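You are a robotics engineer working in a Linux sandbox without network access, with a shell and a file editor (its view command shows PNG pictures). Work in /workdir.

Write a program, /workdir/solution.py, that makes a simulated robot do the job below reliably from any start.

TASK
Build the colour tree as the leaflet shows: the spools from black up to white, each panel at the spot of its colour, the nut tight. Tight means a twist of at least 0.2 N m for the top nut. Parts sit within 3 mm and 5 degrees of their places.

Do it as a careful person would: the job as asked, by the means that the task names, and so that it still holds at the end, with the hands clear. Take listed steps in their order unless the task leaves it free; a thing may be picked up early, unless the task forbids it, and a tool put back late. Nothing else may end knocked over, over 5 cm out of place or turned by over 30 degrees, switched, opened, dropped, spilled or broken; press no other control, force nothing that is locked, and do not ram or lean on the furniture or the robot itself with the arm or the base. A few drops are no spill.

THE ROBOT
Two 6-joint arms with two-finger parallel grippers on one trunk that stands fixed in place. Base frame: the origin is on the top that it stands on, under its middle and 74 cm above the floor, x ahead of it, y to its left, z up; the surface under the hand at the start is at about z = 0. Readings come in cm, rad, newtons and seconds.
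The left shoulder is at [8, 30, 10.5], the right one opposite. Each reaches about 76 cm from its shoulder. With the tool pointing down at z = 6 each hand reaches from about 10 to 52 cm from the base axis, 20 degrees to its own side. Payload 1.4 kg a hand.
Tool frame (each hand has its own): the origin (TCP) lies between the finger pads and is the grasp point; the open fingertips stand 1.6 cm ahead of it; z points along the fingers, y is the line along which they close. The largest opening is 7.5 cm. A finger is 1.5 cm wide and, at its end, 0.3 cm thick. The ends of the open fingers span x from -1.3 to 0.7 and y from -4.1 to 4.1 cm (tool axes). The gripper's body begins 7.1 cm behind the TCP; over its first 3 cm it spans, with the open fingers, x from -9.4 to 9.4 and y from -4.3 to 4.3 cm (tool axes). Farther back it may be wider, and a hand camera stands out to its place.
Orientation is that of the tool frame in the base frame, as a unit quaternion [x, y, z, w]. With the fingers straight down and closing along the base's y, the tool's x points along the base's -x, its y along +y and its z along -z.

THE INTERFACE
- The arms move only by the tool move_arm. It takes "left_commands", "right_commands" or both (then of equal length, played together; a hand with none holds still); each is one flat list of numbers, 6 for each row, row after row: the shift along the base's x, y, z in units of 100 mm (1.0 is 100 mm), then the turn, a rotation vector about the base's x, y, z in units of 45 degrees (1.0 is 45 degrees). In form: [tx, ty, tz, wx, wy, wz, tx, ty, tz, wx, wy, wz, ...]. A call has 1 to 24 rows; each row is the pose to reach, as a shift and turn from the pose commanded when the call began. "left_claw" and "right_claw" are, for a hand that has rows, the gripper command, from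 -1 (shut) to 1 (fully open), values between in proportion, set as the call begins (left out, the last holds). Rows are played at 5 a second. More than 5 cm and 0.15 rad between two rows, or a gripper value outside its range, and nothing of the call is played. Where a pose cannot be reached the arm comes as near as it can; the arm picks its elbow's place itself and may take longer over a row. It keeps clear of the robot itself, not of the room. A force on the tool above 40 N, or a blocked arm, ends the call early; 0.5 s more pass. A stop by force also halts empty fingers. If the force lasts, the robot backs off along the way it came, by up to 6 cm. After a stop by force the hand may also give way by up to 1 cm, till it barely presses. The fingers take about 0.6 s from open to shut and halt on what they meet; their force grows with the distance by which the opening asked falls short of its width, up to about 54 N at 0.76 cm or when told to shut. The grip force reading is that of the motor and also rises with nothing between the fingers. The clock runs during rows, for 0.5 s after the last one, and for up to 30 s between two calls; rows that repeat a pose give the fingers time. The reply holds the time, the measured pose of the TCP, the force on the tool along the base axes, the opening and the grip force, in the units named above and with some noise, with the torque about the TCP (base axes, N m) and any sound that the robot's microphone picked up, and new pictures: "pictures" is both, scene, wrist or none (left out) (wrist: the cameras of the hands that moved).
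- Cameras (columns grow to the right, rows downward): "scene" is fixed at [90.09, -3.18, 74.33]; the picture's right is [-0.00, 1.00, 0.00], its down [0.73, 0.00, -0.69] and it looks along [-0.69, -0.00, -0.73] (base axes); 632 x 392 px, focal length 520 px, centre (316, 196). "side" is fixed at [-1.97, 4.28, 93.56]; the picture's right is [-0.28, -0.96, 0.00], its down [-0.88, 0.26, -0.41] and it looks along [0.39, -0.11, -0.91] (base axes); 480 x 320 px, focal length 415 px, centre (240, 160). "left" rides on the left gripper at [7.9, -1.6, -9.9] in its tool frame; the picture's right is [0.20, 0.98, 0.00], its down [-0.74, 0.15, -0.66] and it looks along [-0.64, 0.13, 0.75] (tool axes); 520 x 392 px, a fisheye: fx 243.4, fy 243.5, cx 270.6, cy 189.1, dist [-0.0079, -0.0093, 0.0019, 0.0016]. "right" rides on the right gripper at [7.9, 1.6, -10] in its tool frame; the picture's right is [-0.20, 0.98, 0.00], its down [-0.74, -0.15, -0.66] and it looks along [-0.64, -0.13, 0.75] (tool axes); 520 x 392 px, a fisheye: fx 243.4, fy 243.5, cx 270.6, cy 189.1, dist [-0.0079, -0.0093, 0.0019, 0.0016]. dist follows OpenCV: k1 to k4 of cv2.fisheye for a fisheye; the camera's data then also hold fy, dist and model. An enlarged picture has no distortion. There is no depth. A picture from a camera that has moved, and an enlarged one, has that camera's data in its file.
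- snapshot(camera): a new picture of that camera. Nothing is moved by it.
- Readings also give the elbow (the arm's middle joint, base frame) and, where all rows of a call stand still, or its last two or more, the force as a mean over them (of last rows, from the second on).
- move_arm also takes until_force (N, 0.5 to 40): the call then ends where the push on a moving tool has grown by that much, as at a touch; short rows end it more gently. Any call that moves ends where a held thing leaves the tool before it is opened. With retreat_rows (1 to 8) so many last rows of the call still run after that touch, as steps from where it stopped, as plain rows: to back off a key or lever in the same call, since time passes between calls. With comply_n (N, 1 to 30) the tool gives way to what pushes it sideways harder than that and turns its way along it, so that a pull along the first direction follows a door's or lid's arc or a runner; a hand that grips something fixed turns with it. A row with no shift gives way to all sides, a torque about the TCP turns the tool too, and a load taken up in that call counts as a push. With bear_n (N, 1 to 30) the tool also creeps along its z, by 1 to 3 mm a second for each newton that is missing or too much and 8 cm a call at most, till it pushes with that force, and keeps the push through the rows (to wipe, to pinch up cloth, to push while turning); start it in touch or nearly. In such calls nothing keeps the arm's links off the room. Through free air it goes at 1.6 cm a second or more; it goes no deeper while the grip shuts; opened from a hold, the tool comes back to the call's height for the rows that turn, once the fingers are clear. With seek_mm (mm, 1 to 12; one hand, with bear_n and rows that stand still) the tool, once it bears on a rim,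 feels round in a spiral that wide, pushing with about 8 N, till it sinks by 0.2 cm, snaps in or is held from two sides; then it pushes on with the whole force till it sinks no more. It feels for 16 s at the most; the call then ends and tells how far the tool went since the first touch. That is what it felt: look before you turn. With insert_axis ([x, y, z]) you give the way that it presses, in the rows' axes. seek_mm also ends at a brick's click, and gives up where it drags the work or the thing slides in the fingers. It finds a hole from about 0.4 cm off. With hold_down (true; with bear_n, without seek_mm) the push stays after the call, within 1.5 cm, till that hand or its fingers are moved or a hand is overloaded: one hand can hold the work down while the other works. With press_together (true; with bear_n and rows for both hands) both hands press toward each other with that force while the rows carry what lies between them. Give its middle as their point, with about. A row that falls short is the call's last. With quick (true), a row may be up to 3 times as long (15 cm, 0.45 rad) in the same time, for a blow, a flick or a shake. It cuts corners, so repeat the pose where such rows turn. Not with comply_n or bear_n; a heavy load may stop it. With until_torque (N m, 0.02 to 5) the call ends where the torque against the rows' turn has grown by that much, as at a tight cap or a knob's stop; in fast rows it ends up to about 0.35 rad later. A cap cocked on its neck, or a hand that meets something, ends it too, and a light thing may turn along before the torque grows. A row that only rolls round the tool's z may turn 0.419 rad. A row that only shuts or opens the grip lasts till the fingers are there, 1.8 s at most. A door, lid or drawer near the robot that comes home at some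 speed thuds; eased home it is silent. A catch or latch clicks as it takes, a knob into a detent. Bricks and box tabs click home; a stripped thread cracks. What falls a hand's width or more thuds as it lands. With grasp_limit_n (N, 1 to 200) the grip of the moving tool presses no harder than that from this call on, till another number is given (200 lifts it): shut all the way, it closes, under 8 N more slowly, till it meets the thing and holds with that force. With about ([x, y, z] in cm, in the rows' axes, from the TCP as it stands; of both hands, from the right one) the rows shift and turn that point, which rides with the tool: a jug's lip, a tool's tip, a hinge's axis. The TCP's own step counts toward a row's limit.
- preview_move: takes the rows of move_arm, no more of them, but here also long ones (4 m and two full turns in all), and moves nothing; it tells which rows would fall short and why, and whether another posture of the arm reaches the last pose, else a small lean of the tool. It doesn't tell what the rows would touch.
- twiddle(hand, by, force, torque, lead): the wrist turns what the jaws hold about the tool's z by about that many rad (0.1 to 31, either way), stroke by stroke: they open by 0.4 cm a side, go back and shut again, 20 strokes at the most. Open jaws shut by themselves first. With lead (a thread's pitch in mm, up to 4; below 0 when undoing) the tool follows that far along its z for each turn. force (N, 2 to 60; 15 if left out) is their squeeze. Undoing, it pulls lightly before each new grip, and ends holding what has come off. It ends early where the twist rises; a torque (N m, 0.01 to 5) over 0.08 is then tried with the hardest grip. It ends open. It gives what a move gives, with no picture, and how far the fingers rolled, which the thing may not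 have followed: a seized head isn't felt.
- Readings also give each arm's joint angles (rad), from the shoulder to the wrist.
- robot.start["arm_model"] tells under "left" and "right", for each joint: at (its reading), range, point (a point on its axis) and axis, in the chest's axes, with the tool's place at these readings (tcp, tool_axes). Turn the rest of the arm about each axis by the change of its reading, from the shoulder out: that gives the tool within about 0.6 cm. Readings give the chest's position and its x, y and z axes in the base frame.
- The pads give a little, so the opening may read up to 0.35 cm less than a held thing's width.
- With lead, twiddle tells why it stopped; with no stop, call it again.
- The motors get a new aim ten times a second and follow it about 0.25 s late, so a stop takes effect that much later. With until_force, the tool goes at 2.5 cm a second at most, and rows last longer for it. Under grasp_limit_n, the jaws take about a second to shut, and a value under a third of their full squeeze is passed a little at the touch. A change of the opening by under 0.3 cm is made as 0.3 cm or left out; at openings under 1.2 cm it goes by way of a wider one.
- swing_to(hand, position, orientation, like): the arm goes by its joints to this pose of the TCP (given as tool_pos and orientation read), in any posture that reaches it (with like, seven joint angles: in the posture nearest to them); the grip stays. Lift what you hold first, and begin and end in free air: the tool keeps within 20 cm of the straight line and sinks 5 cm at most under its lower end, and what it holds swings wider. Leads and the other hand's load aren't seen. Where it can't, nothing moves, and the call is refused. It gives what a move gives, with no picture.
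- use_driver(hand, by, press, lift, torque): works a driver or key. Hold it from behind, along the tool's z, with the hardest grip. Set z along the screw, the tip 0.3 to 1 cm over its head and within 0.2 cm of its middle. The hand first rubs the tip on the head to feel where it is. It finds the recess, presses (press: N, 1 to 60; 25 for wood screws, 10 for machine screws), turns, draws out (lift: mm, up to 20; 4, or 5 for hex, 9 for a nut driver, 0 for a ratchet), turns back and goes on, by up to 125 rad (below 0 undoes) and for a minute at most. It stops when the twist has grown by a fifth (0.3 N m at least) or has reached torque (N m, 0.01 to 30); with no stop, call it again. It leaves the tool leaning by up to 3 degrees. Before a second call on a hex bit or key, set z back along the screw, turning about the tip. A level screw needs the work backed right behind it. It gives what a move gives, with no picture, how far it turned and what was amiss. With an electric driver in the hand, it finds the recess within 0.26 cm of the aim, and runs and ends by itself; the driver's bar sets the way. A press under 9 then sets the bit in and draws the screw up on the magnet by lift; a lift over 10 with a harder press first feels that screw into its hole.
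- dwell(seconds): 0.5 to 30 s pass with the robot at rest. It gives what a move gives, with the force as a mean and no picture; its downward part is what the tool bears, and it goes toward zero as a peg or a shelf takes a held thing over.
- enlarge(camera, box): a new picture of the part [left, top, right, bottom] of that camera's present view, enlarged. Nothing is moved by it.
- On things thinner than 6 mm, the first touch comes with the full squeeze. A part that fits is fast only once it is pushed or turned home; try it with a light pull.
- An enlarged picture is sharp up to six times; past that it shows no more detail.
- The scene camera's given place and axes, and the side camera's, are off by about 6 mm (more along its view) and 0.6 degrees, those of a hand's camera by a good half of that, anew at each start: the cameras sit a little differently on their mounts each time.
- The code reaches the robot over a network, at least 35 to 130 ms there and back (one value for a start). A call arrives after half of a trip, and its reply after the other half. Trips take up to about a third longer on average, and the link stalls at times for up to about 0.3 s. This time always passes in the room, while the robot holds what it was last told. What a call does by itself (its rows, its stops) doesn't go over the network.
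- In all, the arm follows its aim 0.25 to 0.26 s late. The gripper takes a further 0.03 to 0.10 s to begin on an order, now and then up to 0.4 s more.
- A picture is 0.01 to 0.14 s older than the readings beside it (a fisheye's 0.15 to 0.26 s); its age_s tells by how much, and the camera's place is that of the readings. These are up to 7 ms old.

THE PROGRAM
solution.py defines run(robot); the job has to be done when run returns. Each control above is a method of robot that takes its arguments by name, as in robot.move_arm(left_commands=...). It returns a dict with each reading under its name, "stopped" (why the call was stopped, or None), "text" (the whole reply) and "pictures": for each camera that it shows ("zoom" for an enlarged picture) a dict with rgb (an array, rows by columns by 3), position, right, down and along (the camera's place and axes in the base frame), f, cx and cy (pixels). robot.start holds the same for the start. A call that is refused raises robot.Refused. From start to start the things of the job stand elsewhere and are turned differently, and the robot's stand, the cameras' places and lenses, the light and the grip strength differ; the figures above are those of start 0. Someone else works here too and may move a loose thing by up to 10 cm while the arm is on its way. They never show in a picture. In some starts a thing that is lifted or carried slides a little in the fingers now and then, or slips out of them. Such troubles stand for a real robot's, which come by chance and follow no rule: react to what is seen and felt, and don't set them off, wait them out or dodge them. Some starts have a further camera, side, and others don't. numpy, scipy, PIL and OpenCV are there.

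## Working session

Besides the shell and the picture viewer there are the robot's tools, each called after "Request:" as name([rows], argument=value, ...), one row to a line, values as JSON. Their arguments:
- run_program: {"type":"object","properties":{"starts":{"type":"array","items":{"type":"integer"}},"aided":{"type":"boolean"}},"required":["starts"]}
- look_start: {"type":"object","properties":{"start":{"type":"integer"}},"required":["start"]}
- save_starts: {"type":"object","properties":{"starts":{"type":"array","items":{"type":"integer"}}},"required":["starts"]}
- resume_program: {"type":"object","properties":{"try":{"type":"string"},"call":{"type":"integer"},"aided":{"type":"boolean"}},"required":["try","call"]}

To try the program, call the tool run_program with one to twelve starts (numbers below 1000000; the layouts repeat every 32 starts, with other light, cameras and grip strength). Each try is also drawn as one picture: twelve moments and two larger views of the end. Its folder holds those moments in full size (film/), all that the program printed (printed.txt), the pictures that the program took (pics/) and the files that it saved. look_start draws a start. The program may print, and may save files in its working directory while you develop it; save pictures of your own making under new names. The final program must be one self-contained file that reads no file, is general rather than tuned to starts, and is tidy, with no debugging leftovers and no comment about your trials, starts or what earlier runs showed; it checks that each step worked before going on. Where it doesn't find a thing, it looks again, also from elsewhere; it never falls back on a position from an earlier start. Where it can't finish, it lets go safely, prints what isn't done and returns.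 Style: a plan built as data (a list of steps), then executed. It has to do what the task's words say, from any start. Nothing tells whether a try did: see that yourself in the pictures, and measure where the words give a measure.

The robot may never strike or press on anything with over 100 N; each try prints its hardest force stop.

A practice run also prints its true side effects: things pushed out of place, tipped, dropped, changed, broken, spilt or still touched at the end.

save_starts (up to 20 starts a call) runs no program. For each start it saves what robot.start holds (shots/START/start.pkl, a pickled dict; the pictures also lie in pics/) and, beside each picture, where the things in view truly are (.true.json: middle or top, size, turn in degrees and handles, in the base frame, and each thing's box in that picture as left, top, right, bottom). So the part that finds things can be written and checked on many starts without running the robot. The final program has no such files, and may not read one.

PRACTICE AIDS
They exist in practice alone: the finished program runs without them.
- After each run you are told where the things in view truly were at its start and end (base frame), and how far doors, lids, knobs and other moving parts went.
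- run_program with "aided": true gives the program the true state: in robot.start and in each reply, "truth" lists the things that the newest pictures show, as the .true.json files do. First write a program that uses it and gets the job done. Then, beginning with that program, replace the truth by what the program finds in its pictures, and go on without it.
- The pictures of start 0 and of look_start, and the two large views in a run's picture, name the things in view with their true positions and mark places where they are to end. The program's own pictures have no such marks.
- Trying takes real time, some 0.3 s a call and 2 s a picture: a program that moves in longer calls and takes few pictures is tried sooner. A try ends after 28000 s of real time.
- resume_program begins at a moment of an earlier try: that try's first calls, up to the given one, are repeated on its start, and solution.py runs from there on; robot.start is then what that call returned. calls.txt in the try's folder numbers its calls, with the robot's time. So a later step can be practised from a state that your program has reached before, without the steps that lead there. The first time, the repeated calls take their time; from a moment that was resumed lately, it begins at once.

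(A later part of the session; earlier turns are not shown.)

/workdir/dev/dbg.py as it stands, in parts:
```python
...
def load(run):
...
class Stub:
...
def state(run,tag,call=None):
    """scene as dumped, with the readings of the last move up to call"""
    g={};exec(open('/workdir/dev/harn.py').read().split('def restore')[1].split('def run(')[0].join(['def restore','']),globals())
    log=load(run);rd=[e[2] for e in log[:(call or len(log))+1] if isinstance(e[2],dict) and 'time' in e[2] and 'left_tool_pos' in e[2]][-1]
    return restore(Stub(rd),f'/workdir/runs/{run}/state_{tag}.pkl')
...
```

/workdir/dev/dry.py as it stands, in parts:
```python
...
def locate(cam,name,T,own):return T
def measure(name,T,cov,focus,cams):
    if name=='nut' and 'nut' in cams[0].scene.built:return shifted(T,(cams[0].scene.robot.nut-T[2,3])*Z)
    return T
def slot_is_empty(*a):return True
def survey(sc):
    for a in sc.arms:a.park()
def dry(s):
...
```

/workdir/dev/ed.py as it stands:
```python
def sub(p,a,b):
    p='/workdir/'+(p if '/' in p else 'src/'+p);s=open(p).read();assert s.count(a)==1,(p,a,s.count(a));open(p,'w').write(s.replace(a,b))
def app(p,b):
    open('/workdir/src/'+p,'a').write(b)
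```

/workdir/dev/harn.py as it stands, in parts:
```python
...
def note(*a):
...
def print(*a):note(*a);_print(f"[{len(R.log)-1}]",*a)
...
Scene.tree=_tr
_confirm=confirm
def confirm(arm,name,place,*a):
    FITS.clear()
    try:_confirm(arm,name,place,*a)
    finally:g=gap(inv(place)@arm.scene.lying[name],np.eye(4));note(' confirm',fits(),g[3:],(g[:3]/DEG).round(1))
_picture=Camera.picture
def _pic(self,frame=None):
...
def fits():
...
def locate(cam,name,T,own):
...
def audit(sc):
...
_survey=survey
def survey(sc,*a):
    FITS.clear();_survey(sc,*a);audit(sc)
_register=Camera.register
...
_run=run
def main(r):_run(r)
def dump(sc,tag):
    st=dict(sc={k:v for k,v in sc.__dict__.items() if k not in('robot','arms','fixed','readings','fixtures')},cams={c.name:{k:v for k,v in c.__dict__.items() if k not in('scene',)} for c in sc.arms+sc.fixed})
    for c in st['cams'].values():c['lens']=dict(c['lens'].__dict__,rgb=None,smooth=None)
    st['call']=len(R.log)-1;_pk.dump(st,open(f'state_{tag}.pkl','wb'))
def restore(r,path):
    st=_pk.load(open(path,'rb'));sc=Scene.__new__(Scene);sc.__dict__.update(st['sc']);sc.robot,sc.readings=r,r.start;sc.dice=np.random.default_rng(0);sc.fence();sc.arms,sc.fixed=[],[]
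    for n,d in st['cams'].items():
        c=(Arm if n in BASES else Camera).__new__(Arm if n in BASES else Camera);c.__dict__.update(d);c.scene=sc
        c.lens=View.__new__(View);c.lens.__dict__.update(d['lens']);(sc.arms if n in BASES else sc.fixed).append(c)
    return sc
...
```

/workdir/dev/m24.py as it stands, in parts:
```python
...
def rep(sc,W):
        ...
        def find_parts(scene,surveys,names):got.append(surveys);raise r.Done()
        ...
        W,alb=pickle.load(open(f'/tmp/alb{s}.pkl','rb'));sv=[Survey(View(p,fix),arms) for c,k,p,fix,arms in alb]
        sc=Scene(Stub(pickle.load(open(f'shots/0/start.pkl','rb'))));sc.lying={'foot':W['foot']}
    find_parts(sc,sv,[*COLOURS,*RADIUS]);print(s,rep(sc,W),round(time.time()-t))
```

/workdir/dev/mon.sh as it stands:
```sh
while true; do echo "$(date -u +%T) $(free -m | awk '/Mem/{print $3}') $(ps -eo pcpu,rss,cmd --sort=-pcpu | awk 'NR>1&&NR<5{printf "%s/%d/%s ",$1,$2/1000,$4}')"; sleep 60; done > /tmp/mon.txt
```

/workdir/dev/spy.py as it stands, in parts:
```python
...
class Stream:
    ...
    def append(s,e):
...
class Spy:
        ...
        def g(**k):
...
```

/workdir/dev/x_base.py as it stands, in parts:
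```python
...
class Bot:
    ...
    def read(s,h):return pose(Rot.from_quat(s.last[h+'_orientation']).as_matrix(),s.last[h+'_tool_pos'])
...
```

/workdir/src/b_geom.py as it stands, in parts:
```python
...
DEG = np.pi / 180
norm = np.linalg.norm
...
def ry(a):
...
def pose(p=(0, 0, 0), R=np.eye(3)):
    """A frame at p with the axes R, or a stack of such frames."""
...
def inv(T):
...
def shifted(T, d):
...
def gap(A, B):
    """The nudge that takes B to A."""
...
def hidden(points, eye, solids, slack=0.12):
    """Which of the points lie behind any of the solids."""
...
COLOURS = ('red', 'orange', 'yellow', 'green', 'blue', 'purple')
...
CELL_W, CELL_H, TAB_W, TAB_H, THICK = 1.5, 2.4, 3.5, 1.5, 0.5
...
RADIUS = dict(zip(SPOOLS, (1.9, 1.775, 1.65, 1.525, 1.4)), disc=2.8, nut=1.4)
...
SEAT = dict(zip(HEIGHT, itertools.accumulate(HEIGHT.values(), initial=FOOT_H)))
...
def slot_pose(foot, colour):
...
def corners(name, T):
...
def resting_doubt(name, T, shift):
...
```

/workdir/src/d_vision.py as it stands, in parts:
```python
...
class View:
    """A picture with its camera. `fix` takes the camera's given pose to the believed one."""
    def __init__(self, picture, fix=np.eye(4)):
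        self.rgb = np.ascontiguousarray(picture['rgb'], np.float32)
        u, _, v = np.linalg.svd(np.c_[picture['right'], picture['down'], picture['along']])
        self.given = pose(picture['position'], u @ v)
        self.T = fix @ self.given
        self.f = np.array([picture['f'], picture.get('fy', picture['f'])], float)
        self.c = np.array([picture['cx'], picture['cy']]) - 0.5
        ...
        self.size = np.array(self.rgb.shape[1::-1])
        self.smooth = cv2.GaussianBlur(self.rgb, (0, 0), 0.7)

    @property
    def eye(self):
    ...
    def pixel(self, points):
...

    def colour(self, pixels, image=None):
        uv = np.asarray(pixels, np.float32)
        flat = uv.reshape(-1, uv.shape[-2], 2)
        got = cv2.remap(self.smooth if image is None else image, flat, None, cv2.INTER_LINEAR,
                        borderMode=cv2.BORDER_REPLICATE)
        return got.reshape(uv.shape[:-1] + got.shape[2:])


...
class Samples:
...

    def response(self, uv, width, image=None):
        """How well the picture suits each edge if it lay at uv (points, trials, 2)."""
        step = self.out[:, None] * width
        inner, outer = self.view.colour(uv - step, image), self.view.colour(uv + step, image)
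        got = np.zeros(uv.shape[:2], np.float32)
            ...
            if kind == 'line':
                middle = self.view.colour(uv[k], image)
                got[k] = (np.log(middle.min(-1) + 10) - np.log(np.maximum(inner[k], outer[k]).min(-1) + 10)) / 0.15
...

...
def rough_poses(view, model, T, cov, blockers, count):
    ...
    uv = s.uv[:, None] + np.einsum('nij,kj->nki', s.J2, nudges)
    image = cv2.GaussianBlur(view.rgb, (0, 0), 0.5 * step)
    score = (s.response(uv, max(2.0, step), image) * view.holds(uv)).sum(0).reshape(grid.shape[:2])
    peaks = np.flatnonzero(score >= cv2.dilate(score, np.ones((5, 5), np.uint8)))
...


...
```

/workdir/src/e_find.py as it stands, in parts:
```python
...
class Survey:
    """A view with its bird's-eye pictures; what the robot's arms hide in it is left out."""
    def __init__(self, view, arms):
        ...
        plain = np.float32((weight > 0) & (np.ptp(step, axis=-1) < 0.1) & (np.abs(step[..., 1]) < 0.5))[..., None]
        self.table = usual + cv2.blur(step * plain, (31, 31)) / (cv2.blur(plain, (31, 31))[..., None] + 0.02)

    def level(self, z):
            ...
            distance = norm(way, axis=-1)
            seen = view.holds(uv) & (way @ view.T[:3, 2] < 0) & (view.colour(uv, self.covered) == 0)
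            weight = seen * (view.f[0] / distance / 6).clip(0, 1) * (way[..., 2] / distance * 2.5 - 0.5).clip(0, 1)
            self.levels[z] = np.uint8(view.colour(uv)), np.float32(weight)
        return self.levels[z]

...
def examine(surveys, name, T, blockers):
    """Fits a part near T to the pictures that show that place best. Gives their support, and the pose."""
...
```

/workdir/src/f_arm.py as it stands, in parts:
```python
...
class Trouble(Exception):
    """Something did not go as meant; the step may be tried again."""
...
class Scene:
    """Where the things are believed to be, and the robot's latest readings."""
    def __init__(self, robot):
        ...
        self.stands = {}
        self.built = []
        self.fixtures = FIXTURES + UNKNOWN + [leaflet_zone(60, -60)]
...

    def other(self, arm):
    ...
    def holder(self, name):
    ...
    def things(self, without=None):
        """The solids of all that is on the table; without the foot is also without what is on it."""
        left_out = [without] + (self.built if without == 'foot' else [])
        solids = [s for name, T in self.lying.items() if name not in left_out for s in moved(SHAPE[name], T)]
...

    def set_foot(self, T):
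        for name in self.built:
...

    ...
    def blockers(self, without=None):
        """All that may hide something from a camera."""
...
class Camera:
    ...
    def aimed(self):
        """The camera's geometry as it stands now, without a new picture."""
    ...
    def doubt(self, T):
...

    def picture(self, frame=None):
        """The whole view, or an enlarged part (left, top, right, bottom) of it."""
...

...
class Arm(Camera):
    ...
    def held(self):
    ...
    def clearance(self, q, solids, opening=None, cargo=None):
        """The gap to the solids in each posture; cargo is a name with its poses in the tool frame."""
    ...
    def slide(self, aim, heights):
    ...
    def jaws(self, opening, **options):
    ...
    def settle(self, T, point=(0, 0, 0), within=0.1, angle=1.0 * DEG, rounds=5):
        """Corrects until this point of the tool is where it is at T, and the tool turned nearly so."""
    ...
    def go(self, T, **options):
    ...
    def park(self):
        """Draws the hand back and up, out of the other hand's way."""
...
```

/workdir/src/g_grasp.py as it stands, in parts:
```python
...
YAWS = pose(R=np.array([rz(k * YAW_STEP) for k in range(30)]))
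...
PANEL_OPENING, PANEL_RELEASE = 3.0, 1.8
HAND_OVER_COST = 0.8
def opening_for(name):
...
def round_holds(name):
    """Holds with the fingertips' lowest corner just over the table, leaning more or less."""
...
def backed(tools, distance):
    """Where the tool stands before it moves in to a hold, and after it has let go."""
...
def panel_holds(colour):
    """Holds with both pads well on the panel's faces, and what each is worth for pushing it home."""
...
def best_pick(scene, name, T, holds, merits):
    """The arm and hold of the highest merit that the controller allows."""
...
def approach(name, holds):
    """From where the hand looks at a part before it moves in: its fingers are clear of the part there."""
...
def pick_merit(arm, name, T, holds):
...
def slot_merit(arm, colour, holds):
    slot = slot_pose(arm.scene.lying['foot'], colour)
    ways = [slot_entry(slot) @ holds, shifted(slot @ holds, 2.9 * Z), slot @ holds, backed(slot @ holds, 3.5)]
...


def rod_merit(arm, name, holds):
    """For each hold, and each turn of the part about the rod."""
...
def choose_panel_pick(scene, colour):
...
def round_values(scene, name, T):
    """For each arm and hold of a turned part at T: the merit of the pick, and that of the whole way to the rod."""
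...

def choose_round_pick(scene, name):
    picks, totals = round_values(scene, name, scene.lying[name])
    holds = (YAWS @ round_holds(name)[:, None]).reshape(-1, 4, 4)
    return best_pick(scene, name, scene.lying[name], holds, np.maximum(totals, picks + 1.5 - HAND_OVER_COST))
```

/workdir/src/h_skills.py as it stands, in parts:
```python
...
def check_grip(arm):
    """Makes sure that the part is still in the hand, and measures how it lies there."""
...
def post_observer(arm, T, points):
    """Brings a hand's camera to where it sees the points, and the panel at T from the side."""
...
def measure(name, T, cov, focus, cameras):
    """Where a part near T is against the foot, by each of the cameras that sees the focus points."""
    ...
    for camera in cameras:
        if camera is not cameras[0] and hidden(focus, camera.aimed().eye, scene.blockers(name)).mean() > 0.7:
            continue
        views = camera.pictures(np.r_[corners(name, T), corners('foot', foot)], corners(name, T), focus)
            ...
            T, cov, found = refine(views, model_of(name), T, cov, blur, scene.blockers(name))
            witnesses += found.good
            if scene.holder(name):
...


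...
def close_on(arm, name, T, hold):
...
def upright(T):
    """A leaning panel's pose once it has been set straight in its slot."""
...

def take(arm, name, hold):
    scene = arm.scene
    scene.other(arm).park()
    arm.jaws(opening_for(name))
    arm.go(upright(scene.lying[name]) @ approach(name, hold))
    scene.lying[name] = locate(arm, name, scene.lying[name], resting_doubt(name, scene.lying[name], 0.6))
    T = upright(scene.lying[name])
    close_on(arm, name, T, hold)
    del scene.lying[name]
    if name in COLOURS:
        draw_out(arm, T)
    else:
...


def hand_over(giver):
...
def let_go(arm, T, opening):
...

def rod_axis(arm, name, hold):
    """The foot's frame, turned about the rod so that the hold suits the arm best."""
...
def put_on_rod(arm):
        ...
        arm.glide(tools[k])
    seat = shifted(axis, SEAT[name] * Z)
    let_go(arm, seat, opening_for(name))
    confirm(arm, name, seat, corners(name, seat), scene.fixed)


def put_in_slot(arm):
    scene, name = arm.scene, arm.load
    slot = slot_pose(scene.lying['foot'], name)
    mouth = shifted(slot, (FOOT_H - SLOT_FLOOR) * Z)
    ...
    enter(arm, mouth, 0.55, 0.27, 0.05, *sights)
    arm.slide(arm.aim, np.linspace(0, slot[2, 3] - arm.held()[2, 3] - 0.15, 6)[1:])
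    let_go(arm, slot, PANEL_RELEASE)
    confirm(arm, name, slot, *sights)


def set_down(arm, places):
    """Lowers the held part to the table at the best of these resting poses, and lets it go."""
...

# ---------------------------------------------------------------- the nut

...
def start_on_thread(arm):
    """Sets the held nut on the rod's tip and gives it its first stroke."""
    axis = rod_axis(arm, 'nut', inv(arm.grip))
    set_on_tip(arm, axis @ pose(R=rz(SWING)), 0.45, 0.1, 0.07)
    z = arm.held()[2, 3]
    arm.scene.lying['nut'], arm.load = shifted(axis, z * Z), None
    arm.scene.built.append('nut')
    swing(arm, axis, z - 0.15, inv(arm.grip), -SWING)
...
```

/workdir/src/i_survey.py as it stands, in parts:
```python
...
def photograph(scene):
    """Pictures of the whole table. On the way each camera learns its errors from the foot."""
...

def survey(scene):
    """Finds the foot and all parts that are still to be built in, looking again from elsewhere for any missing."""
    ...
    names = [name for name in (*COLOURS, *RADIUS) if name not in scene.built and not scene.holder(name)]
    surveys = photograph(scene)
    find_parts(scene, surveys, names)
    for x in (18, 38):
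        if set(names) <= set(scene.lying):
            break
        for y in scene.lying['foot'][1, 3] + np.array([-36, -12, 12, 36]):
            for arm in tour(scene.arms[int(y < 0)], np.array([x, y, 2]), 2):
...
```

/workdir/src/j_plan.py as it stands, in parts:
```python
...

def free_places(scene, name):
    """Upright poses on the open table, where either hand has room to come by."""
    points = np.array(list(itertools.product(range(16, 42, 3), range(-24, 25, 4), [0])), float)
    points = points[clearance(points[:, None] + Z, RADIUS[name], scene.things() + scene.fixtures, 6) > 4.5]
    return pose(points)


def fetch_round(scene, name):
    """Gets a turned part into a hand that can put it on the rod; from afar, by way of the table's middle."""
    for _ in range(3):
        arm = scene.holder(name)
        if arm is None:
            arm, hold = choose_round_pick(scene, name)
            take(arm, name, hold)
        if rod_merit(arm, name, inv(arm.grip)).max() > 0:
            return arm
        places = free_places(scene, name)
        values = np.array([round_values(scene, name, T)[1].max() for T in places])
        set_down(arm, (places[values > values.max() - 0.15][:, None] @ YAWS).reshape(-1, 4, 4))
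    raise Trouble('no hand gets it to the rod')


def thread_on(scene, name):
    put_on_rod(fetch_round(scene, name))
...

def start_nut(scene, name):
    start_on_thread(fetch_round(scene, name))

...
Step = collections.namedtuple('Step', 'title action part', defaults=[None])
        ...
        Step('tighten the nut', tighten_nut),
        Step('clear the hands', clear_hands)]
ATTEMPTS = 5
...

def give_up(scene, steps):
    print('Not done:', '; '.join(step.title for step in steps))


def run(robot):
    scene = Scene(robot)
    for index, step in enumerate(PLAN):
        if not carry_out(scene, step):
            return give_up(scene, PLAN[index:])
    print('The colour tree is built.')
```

```bash
cd /workdir && export OMP_NUM_THREADS=1 OPENBLAS_NUM_THREADS=1 && python3 - <<'E'
exec(open('dev/ed.py').read())
# memory
sub('d_vision.py',"""        self.rgb = np.ascontiguousarray(picture['rgb'], np.float32)
""","""        self.rgb = np.array(picture['rgb'], np.uint8)
""")
sub('d_vision.py',"""        self.smooth = cv2.GaussianBlur(self.rgb, (0, 0), 0.7)

""","""
""")
sub('d_vision.py',"""    def colour(self, pixels, image=None):
        uv = np.asarray(pixels, np.float32)
        flat = uv.reshape(-1, uv.shape[-2], 2)
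        got = cv2.remap(self.smooth if image is None else image, flat, None, cv2.INTER_LINEAR,
                        borderMode=cv2.BORDER_REPLICATE)
        return got.reshape(uv.shape[:-1] + got.shape[2:])
""","""    def colour(self, pixels, blur=0.7):
        return sample(blurred(self, blur), pixels)


@functools.lru_cache(8)
def blurred(view, blur):
    return cv2.GaussianBlur(np.float32(view.rgb), (0, 0), blur)


def sample(image, pixels):
    uv = np.asarray(pixels, np.float32)
    got = cv2.remap(image, uv.reshape(-1, uv.shape[-2], 2), None, cv2.INTER_LINEAR, borderMode=cv2.BORDER_REPLICATE)
    return got.reshape(uv.shape[:-1] + got.shape[2:])
""")
sub('d_vision.py',"def response(self, uv, width, image=None):","def response(self, uv, width, blur=0.7):")
sub('d_vision.py',"self.view.colour(uv - step, image), self.view.colour(uv + step, image)","self.view.colour(uv - step, blur), self.view.colour(uv + step, blur)")
sub('d_vision.py',"self.view.colour(uv[k], image)","self.view.colour(uv[k], blur)")
sub('d_vision.py',"""    image = cv2.GaussianBlur(view.rgb, (0, 0), 0.5 * step)
    score = (s.response(uv, max(2.0, step), image)""","""    score = (s.response(uv, max(2.0, step), round(0.5 * step, 1))""")
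sub('e_find.py',"(view.colour(uv, self.covered) == 0)","(sample(self.covered, uv) == 0)")
sub('e_find.py',"self.levels[z] = np.uint8(view.colour(uv)), np.float32(weight)\n        return self.levels[z]","self.levels[z] = np.uint8(view.colour(uv)), np.uint8(255 * weight)\n        rgb, weight = self.levels[z]\n        return rgb, weight / np.float32(255)")
sub('e_find.py',"""        self.table = usual + cv2.blur(step * plain, (31, 31)) / (cv2.blur(plain, (31, 31))[..., None] + 0.02)""","""        self.table = np.float32(usual + cv2.blur(step * plain, (31, 31)) / (cv2.blur(plain, (31, 31))[..., None] + 0.02))""")
sub('dev/harn.py',"rgb=None,smooth=None","rgb=None")
# nut
sub('h_skills.py',"0.45, 0.1, 0.07)","0.45, 0.035, 0.07)")
# relay
s=open('src/g_grasp.py').read();a=s.index('def choose_round_pick')
open('src/g_grasp.py','w').write(s[:a]+'''def choose_round_pick(scene, name):
    """The arm and hold for a turned part. A pick that does not lead to the rod costs a second one."""
    picks, totals = round_values(scene, name, scene.lying[name])
    second = max(rod_merit(arm, name, round_holds(name)).max() for arm in scene.arms) - HAND_OVER_COST
    holds = (YAWS @ round_holds(name)[:, None]).reshape(-1, 4, 4)
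    return best_pick(scene, name, scene.lying[name], holds, np.maximum(totals, picks + second))
''')
s=open('src/h_skills.py').read()
a=s.index('def confirm(');b=s.index('def rod_axis')
s=s[:a]+'''def place_of(scene, name):
    foot = scene.lying['foot']
    return slot_pose(foot, name) if name in COLOURS else shifted(foot, SEAT[name] * Z)


def sits_well(name, cameras):
    """Measures a part that has been let go in its place."""
    scene = cameras[0].scene
    place = place_of(scene, name)
    play = doubt(place, [0.05, 0.05, 0.3], np.radians([2, 1, 0.6] if name in COLOURS else 0.3), axes=place[:3, :3])
    T = scene.lying[name] = measure(name, place, play, corners(name, place), cameras)
    return norm((corners(name, T) - corners(name, place)).mean(0)) < 0.2 and norm(gap(T, place)[:3]) < 3 * DEG


'''+s[b:]
s=s.replace('''    seat = shifted(axis, SEAT[name] * Z)
    let_go(arm, seat, opening_for(name))
    confirm(arm, name, seat, corners(name, seat), scene.fixed)
''','''    let_go(arm, place_of(scene, name), opening_for(name))
    if not sits_well(name, [arm, *scene.fixed]):
        raise Trouble('it does not sit in its place')
    scene.built.append(name)


def press_home(arm):
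    """Pushes the held panel to its slot's floor. As it is let go, the fingers once more come near, to right it."""
    slot = place_of(arm.scene, arm.load)
    arm.slide(arm.aim, np.linspace(0, slot[2, 3] - arm.held()[2, 3] - 0.15, 6)[1:])
    arm.jaws(PANEL_RELEASE)
    arm.jaws(THICK + 0.5)
    let_go(arm, slot, PANEL_RELEASE)
''')
s=s.replace('''    arm.slide(arm.aim, np.linspace(0, slot[2, 3] - arm.held()[2, 3] - 0.15, 6)[1:])
    let_go(arm, slot, PANEL_RELEASE)
    confirm(arm, name, slot, *sights)
''','''    press_home(arm)
    scene.built.append(name)


def true_up(scene, colour):
    """Looks at a panel in its slot, and takes hold of it again while it leans or stands too high."""
    slot, (holds, worth) = place_of(scene, colour), panel_holds(colour)
    for _ in range(4):
        if sits_well(colour, scene.arms + scene.fixed):
            return
        arm, hold = best_pick(scene, slot @ backed(holds, 3.5), slot @ holds, holds,
                              np.array([slot_merit(arm, colour, holds) + worth for arm in scene.arms]))
        arm.jaws(PANEL_RELEASE)
        arm.go(slot @ backed(hold, 9))
        sits_well(colour, [arm, *scene.fixed])
        close_on(arm, colour, upright(scene.lying[colour]), hold)
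        press_home(arm)
    raise Trouble('it does not sit in its place')
''')
open('src/h_skills.py','w').write(s)
E
grep -n "def measure" -A 20 src/h_skills.py | head -5
```

```text
44:def measure(name, T, cov, focus, cameras):
45-    """Where a part near T is against the foot, by each of the cameras that sees the focus points."""
46-    scene, witnesses = cameras[0].scene, 0
47-    foot = scene.lying['foot']
48-    for camera in cameras:
```

```bash
cd /workdir && export OMP_NUM_THREADS=1 OPENBLAS_NUM_THREADS=1 && python3 - <<'E'
exec(open('dev/ed.py').read())
s=open('src/h_skills.py').read()
a=s.index('def true_up(');b=s.index('def set_down')
s=s[:a]+'''def true_up(scene, colour):
    """Looks at a panel in its slot, and takes hold of it again while it leans or stands too high."""
    slot, (holds, worth) = place_of(scene, colour), panel_holds(colour)
    points = corners(colour, slot)
    for _ in range(4):
        if max(arm.sight(points, colour) for arm in scene.arms) < 0.5:
            observer = scene.arms[int(points[:, 1].mean() < scene.lying['foot'][1, 3])]
            scene.other(observer).park()
            post_observer(observer, slot, points)
        if sits_well(colour, scene.arms + scene.fixed):
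            return
        merits = [pick_merit(arm, colour, slot, holds) + slot_merit(arm, colour, holds) + worth for arm in scene.arms]
        arm, hold = best_pick(scene, colour, slot, holds, np.array(merits))
        grasp(arm, colour, hold)
        press_home(arm)
    raise Trouble('it does not sit in its place')


'''+s[b:]
open('src/h_skills.py','w').write(s)
sub('h_skills.py','''def take(arm, name, hold):
    scene = arm.scene
    scene.other(arm).park()
    arm.jaws(opening_for(name))
    arm.go(upright(scene.lying[name]) @ approach(name, hold))
    scene.lying[name] = locate(arm, name, scene.lying[name], resting_doubt(name, scene.lying[name], 0.6))
    T = upright(scene.lying[name])
    close_on(arm, name, T, hold)
    del scene.lying[name]
    if name in COLOURS:
''','''def grasp(arm, name, hold):
    scene = arm.scene
    arm.jaws(opening_for(name))
    arm.go(upright(scene.lying[name]) @ approach(name, hold))
    scene.lying[name] = locate(arm, name, scene.lying[name], resting_doubt(name, scene.lying[name], 0.6))
    close_on(arm, name, upright(scene.lying[name]), hold)


def take(arm, name, hold):
    grasp(arm, name, hold)
    T = upright(arm.scene.lying.pop(name))
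    if name in COLOURS:
''')
sub('h_skills.py','''        if camera is not cameras[0] and hidden(focus, camera.aimed().eye, scene.blockers(name)).mean() > 0.7:
''','''        if camera is not scene.holder(name) and camera.sight(focus, name) < 0.3:
''')
sub('f_arm.py','''    def picture(self, frame=None):''','''    def sight(self, points, name):
        """The share of these points on a part that the camera sees."""
        lens = self.aimed()
        in_view = lens.holds(lens.pixel(points)) & ((points - lens.eye) @ lens.T[:3, 2] > 1)
        return np.mean(in_view & ~hidden(points, lens.eye, self.scene.blockers(name)))

    def picture(self, frame=None):''')
sub('h_skills.py','''    if not sits_well(name, [arm, *scene.fixed]):
        raise Trouble('it does not sit in its place')
    scene.built.append(name)
''','''    scene.built.append(name)
''')
sub('h_skills.py','''def true_up(scene, colour):
    """Looks at a panel in its slot, and takes hold of it again while it leans or stands too high."""
    slot, (holds, worth) = place_of(scene, colour), panel_holds(colour)
    points = corners(colour, slot)
    for _ in range(4):
        if max(arm.sight(points, colour) for arm in scene.arms) < 0.5:
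            observer = scene.arms[int(points[:, 1].mean() < scene.lying['foot'][1, 3])]
            scene.other(observer).park()
            post_observer(observer, slot, points)
        if sits_well(colour, scene.arms + scene.fixed):
            return
        merits = [pick_merit(arm, colour, slot, holds) + slot_merit(arm, colour, holds) + worth for arm in scene.arms]
        arm, hold = best_pick(scene, colour, slot, holds, np.array(merits))
        grasp(arm, colour, hold)
        press_home(arm)
    raise Trouble('it does not sit in its place')
''','''def true_up(scene, colour):
    """Takes hold of a panel again while it leans in its slot or stands too high."""
    slot, (holds, worth) = place_of(scene, colour), panel_holds(colour)
    for _ in range(4):
        if sits_well(scene, colour):
            return
        merits = [pick_merit(arm, colour, slot, holds) + slot_merit(arm, colour, holds) + worth for arm in scene.arms]
        arm, hold = best_pick(scene, colour, slot, holds, np.array(merits))
        grasp(arm, colour, hold)
        press_home(arm)
    raise Trouble('it does not sit in its place')
''')
s=open('src/h_skills.py').read()
a=s.index('def sits_well(');b=s.index('def rod_axis')
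s=s[:a]+'''def sits_well(scene, name):
    """Measures a part that has been let go in its place, with a hand's camera brought near if need be."""
    place = place_of(scene, name)
    points = corners(name, place)
    if max(arm.sight(points, name) for arm in scene.arms) < 0.5:
        observer = scene.arms[int(points[:, 1].mean() < scene.lying['foot'][1, 3])]
        scene.other(observer).park()
        post_observer(observer, place, points)
    play = doubt(place, [0.05, 0.05, 0.3], np.radians([2, 1, 0.6] if name in COLOURS else 0.3), axes=place[:3, :3])
    T = scene.lying[name] = measure(name, place, play, points, scene.arms + scene.fixed)
    return norm((corners(name, T) - points).mean(0)) < 0.2 and norm(gap(T, place)[:3]) < 3 * DEG


'''+s[b:]
a=s.index('def set_down(');b=s.index('# ---------------------------------------------------------------- the nut')
s=s[:a]+'''def free_places(scene, name):
    """Upright poses on the open table, where either hand has room to come by."""
    points = np.array(list(itertools.product(range(16, 46, 3), range(-44, 45, 4), [0])), float)
    room = clearance(points[:, None] + Z, RADIUS.get(name, 7), scene.things() + scene.fixtures, 6)
    return pose(points[room > min(4.5, room.max() - 1)])


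def set_down(arm, places):
    """Lowers the held part to the table at the best of these resting poses, and lets it go."""
    name, hold = arm.load, inv(arm.grip)
    places = places.reshape(-1, 4, 4)
    merits = pick_merit(arm, name, places, hold)
    if not np.isfinite(merits).any():
        raise Trouble('there is no free place for it')
    T = places[merits.argmax()]
    arm.scene.other(arm).park()
    arm.go(shifted(T, 3 * Z) @ hold)
    arm.settle(shifted(T, 0.1 * Z) @ hold, within=0.2)
    let_go(arm, T, opening_for(name))


'''+s[b:]
open('src/h_skills.py','w').write(s)

s=open('src/j_plan.py').read()
a=s.index('def free_places(');b=s.index('def fetch_round')
s=s[:a]+s[b:]
s=s.replace('''        values = np.array([round_values(scene, name, T)[1].max() for T in places])
        set_down(arm, (places[values > values.max() - 0.15][:, None] @ YAWS).reshape(-1, 4, 4))
''','''        places = places[(pick_merit(arm, name, places[:, None] @ YAWS, inv(arm.grip)) > 0.8).any(1)][::2]
        values = np.array([round_values(scene, name, T)[1].max() for T in places])
        set_down(arm, places[values > values.max(initial=0) - 0.15][:, None] @ YAWS)
''')
a=s.index('def thread_on(');b=s.index('def start_nut')
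s=s[:a]+'''def fetch_panel(scene, colour):
    """Gets a panel into a hand that can put it in its slot, passing it from hand to hand as often as that needs."""
    arm = scene.holder(colour)
    if arm is None:
        arm, hold = choose_panel_pick(scene, colour)
        take(arm, colour, hold)
    for _ in range(5):
        if slot_merit(arm, colour, inv(arm.grip)) > 0:
            return arm
        arm = hand_over(arm)
        check_grip(arm)
    raise Trouble('no hand gets it to its slot')


def thread_on(scene, name):
    if name not in scene.built:
        put_on_rod(fetch_round(scene, name))
    if not sits_well(scene, name):
        raise Trouble('it does not sit in its place')


def plug_in(scene, colour):
    if colour not in scene.built:
        put_in_slot(fetch_panel(scene, colour))
    true_up(scene, colour)


'''+s[b:]
s=s.replace('''    start_on_thread(fetch_round(scene, name))''','''    if name not in scene.built:
        start_on_thread(fetch_round(scene, name))''')
s=s.replace('''        Step('clear the hands', clear_hands)]''','''        *(Step(f'see that the {colour} panel still stands upright', true_up, colour) for colour in COLOURS),
        Step('clear the hands', clear_hands)]''')
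open('src/j_plan.py','w').write(s)

s=open('dev/harn.py').read()
a=s.index('_confirm=confirm');b=s.index('_picture=')
s=s[:a]+'''_sits=sits_well
def sits_well(sc,name):
    FITS.clear();ok=None
    try:ok=_sits(sc,name);return ok
    finally:g=gap(inv(place_of(sc,name))@sc.lying[name],np.eye(4));note(' sits',name,ok,fits(),g[3:],(g[:3]/DEG).round(1))
'''+s[b:]
s=s.replace("def main(r):_run(r)","def main(r):_run(r)\nimport ctypes as _ct")
s=s.replace("FITS.clear();_survey(sc,*a);audit(sc)","""import fcntl
    FITS.clear();lock=open(f'/tmp/lock{_os.getpid()%4}','w');fcntl.flock(lock,fcntl.LOCK_EX)
    try:_survey(sc,*a);audit(sc)
    finally:blurred.cache_clear();_ct.CDLL('libc.so.6').malloc_trim(0);lock.close()""")
open('dev/harn.py','w').write(s)
E
python3 dev/dry.py 3 7 > /tmp/o1 2>&1 & /usr/bin/time -f %MkB python3 - <<'E'
import sys;sys.argv=['x']
exec(open('dev/m24.py').read())
import resource
W,alb=pickle.load(open(f'/tmp/alb2.pkl','rb'));m=resource.getrusage(0).ru_maxrss;t=time.time();sv=[Survey(View(p,fix),arms) for c,k,p,fix,arms in alb]
sc=Scene(Stub(pickle.load(open(f'shots/0/start.pkl','rb'))));sc.lying={'foot':W['foot']}
find_parts(sc,sv,[*COLOURS,*RADIUS]);print(len(sv),rep(sc,W),round(time.time()-t),m,resource.getrusage(0).ru_maxrss)
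E
wait; cat /tmp/o1
```

```text
3 bla 19 dar 20 mid 18 lig 16 whi 17 yel 19 ora 21 red 42 pur 30 blu 29 gre 21 dis 17 nut 16 tig 36 red 3 ora 1 yel 2 gre 0 blu 0 pur 3 cle 2 rows 2916 cpu 27
7 bla 18 dar 18 mid 18 lig 16 whi 17 yel 29 ora 42 red 51 pur 21 blu 22 gre 30 dis 16 nut 29 tig 35 red 1 ora 0 yel 0 gre 3 blu 0 pur 0 cle 2 rows 3090 cpu 41bash: /usr/bin/time: No such file or directory
```

```bash
cd /workdir && export OMP_NUM_THREADS=1 OPENBLAS_NUM_THREADS=1 && python3 - <<'E'
exec(open('dev/ed.py').read())
sub('h_skills.py','''    let_go(arm, place_of(scene, name), opening_for(name))
    scene.built.append(name)
''','''    let_go(arm, scene.place_of(name), opening_for(name))
''')
sub('h_skills.py','''    press_home(arm)
    scene.built.append(name)
''','''    press_home(arm)
''')
sub('h_skills.py','''def place_of(scene, name):
    foot = scene.lying['foot']
    return slot_pose(foot, name) if name in COLOURS else shifted(foot, SEAT[name] * Z)


''','')
sub('f_arm.py','''    def set_foot(self, T):''','''    def place_of(self, name):
        foot = self.lying['foot']
        return slot_pose(foot, name) if name in COLOURS else shifted(foot, SEAT[name] * Z)

    def placed(self, name):
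        """Whether a part is on the tree, if not yet exactly in its place."""
        return name in self.lying and norm(gap(self.lying[name], self.place_of(name))[3:]) < 1.3

    def set_foot(self, T):''')
sub('h_skills.py','''    T = scene.lying[name] = measure(name, place, play, points, scene.arms + scene.fixed)
''','''    scene.built.discard(name)
    T = scene.lying[name] = measure(name, place, play, points, scene.arms + scene.fixed)
    scene.built.add(name)
''')
sub('h_skills.py',"arm.scene.built.append('nut')","arm.scene.built.add('nut')")
sub('f_arm.py',"self.built = []","self.built = set()")
sub('f_arm.py',"[without] + (self.built if without == 'foot' else [])","{without} | (self.built if without == 'foot' else set())")
s=open('src/h_skills.py').read().replace("place_of(scene, name)","scene.place_of(name)").replace("place_of(scene, colour)","scene.place_of(colour)").replace("place_of(arm.scene, arm.load)","arm.scene.place_of(arm.load)").replace("slot = slot_pose(scene.lying['foot'], name)","slot = scene.place_of(name)");open('src/h_skills.py','w').write(s)
s=open('src/j_plan.py').read().replace("if name not in scene.built:","if not scene.placed(name):").replace("if colour not in scene.built:","if not scene.placed(colour):").replace("        survey(scene)","        survey(scene, part)");open('src/j_plan.py','w').write(s)
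sub('g_grasp.py',"slot = slot_pose(arm.scene.lying['foot'], colour)","slot = arm.scene.place_of(colour)")
sub('dev/harn.py',"place_of(sc,name)","sc.place_of(name)")
sub('dev/harn.py',"sc.__dict__.update(st['sc']);","sc.__dict__.update(st['sc']);sc.built=set(sc.built);")
sub('i_survey.py','def survey(scene):','def survey(scene, latest=None):')
sub('i_survey.py','''    surveys = photograph(scene)
    find_parts(scene, surveys, names)
''','''    surveys = photograph(scene)
    if latest in names and examine(surveys, latest, scene.place_of(latest), scene.things(latest))[0] > 0.5:
        scene.lying[latest] = scene.place_of(latest)
        names.remove(latest)
    find_parts(scene, surveys, names)
''')
sub('dev/dry.py',"def survey(sc):","def survey(sc,*a):")
E
python3 dev/dry.py 3 > /tmp/o1 2>&1 & python3 - <<'E'
import sys;sys.argv=['x']
exec(open('dev/m24.py').read())
import resource
W,alb=pickle.load(open(f'/tmp/alb2.pkl','rb'));m=resource.getrusage(0).ru_maxrss;t=time.time();sv=[Survey(View(p,fix),arms) for c,k,p,fix,arms in alb]
sc=Scene(Stub(pickle.load(open(f'shots/0/start.pkl','rb'))));sc.lying={'foot':W['foot']}
find_parts(sc,sv,[*COLOURS,*RADIUS]);print(len(sv),rep(sc,W),round(time.time()-t),m,resource.getrusage(0).ru_maxrss)
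print([round(examine(sv,n,sc.place_of(n),sc.things(n))[0],2) for n in (*COLOURS,*RADIUS)])
E
wait; cat /tmp/o1; free -m
```

```text
46 red 0.6/0 ora 0.1/1 yel 0.6/1 gre 0.3/1 blu 0.5/1 pur 0.3/1 bla 0.4 dar 0.1 mid 0.4 lig 0.2 whi 0.2 dis 0.3 nut 0.5 39 129296 407944
[np.float64(0.04), np.float64(0.09), np.float64(0.06), np.float64(0.04), np.float64(0.09), np.float64(0.09), np.float64(0.22), np.float64(0.36), np.float64(0.35), np.float64(0.39), np.float64(0.43), np.float64(0.35), np.float64(0.35)]
3 bla 19 dar 20 mid 18 lig 16 whi 17 yel 19 ora 21 red 42 pur 30 blu 29 gre 21 dis 17 nut 16 tig 36 red 3 ora 1 yel 2 gre 0 blu 0 pur 3 cle 2 rows 2916 cpu 29
               total        used        free      shared  buff/cache   available
Mem:            3984         374        3306          13         540        3609
Swap:              0           0           0
```

```bash
cd /workdir && export OMP_NUM_THREADS=1 OPENBLAS_NUM_THREADS=1 && python3 - <<'E'
exec(open('dev/ed.py').read())
sub('h_skills.py','def measure(name, T, cov, focus, cameras):','def measure(name, T, cov, focus, cameras, sure=0.4):')
sub('h_skills.py','witnesses += found.good','witnesses += found.good and found.support > sure')
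sub('h_skills.py','points, scene.arms + scene.fixed)','points, scene.arms + scene.fixed, 0.52)')
sub('dev/dry.py','def measure(name,T,cov,focus,cams):','def measure(name,T,cov,focus,cams,*a):')
sub('j_plan.py','''def give_up(scene, steps):
''','''def give_up(scene, steps):
    """Puts what the hands hold on the table, draws them back, and tells what is left undone."""
    for arm in scene.arms:
        with contextlib.suppress(Trouble, scene.robot.Refused):
            if arm.load:
                sides = [pose(R=ry(a * DEG)) for a in ((0, 90, 180, 270) if arm.load in COLOURS else (0,))]
                sides = np.array([shifted(T, -corners(arm.load, T)[:, 2].min() * Z) for T in sides])
                set_down(arm, free_places(scene, arm.load)[:, None, None] @ YAWS[:, None] @ sides)
            arm.park()
''')
E
./build.sh dev/harn.py; pkill -f dev/mon.sh; nohup bash dev/mon.sh >/dev/null 2>&1 &
```

```text
(no output)
```

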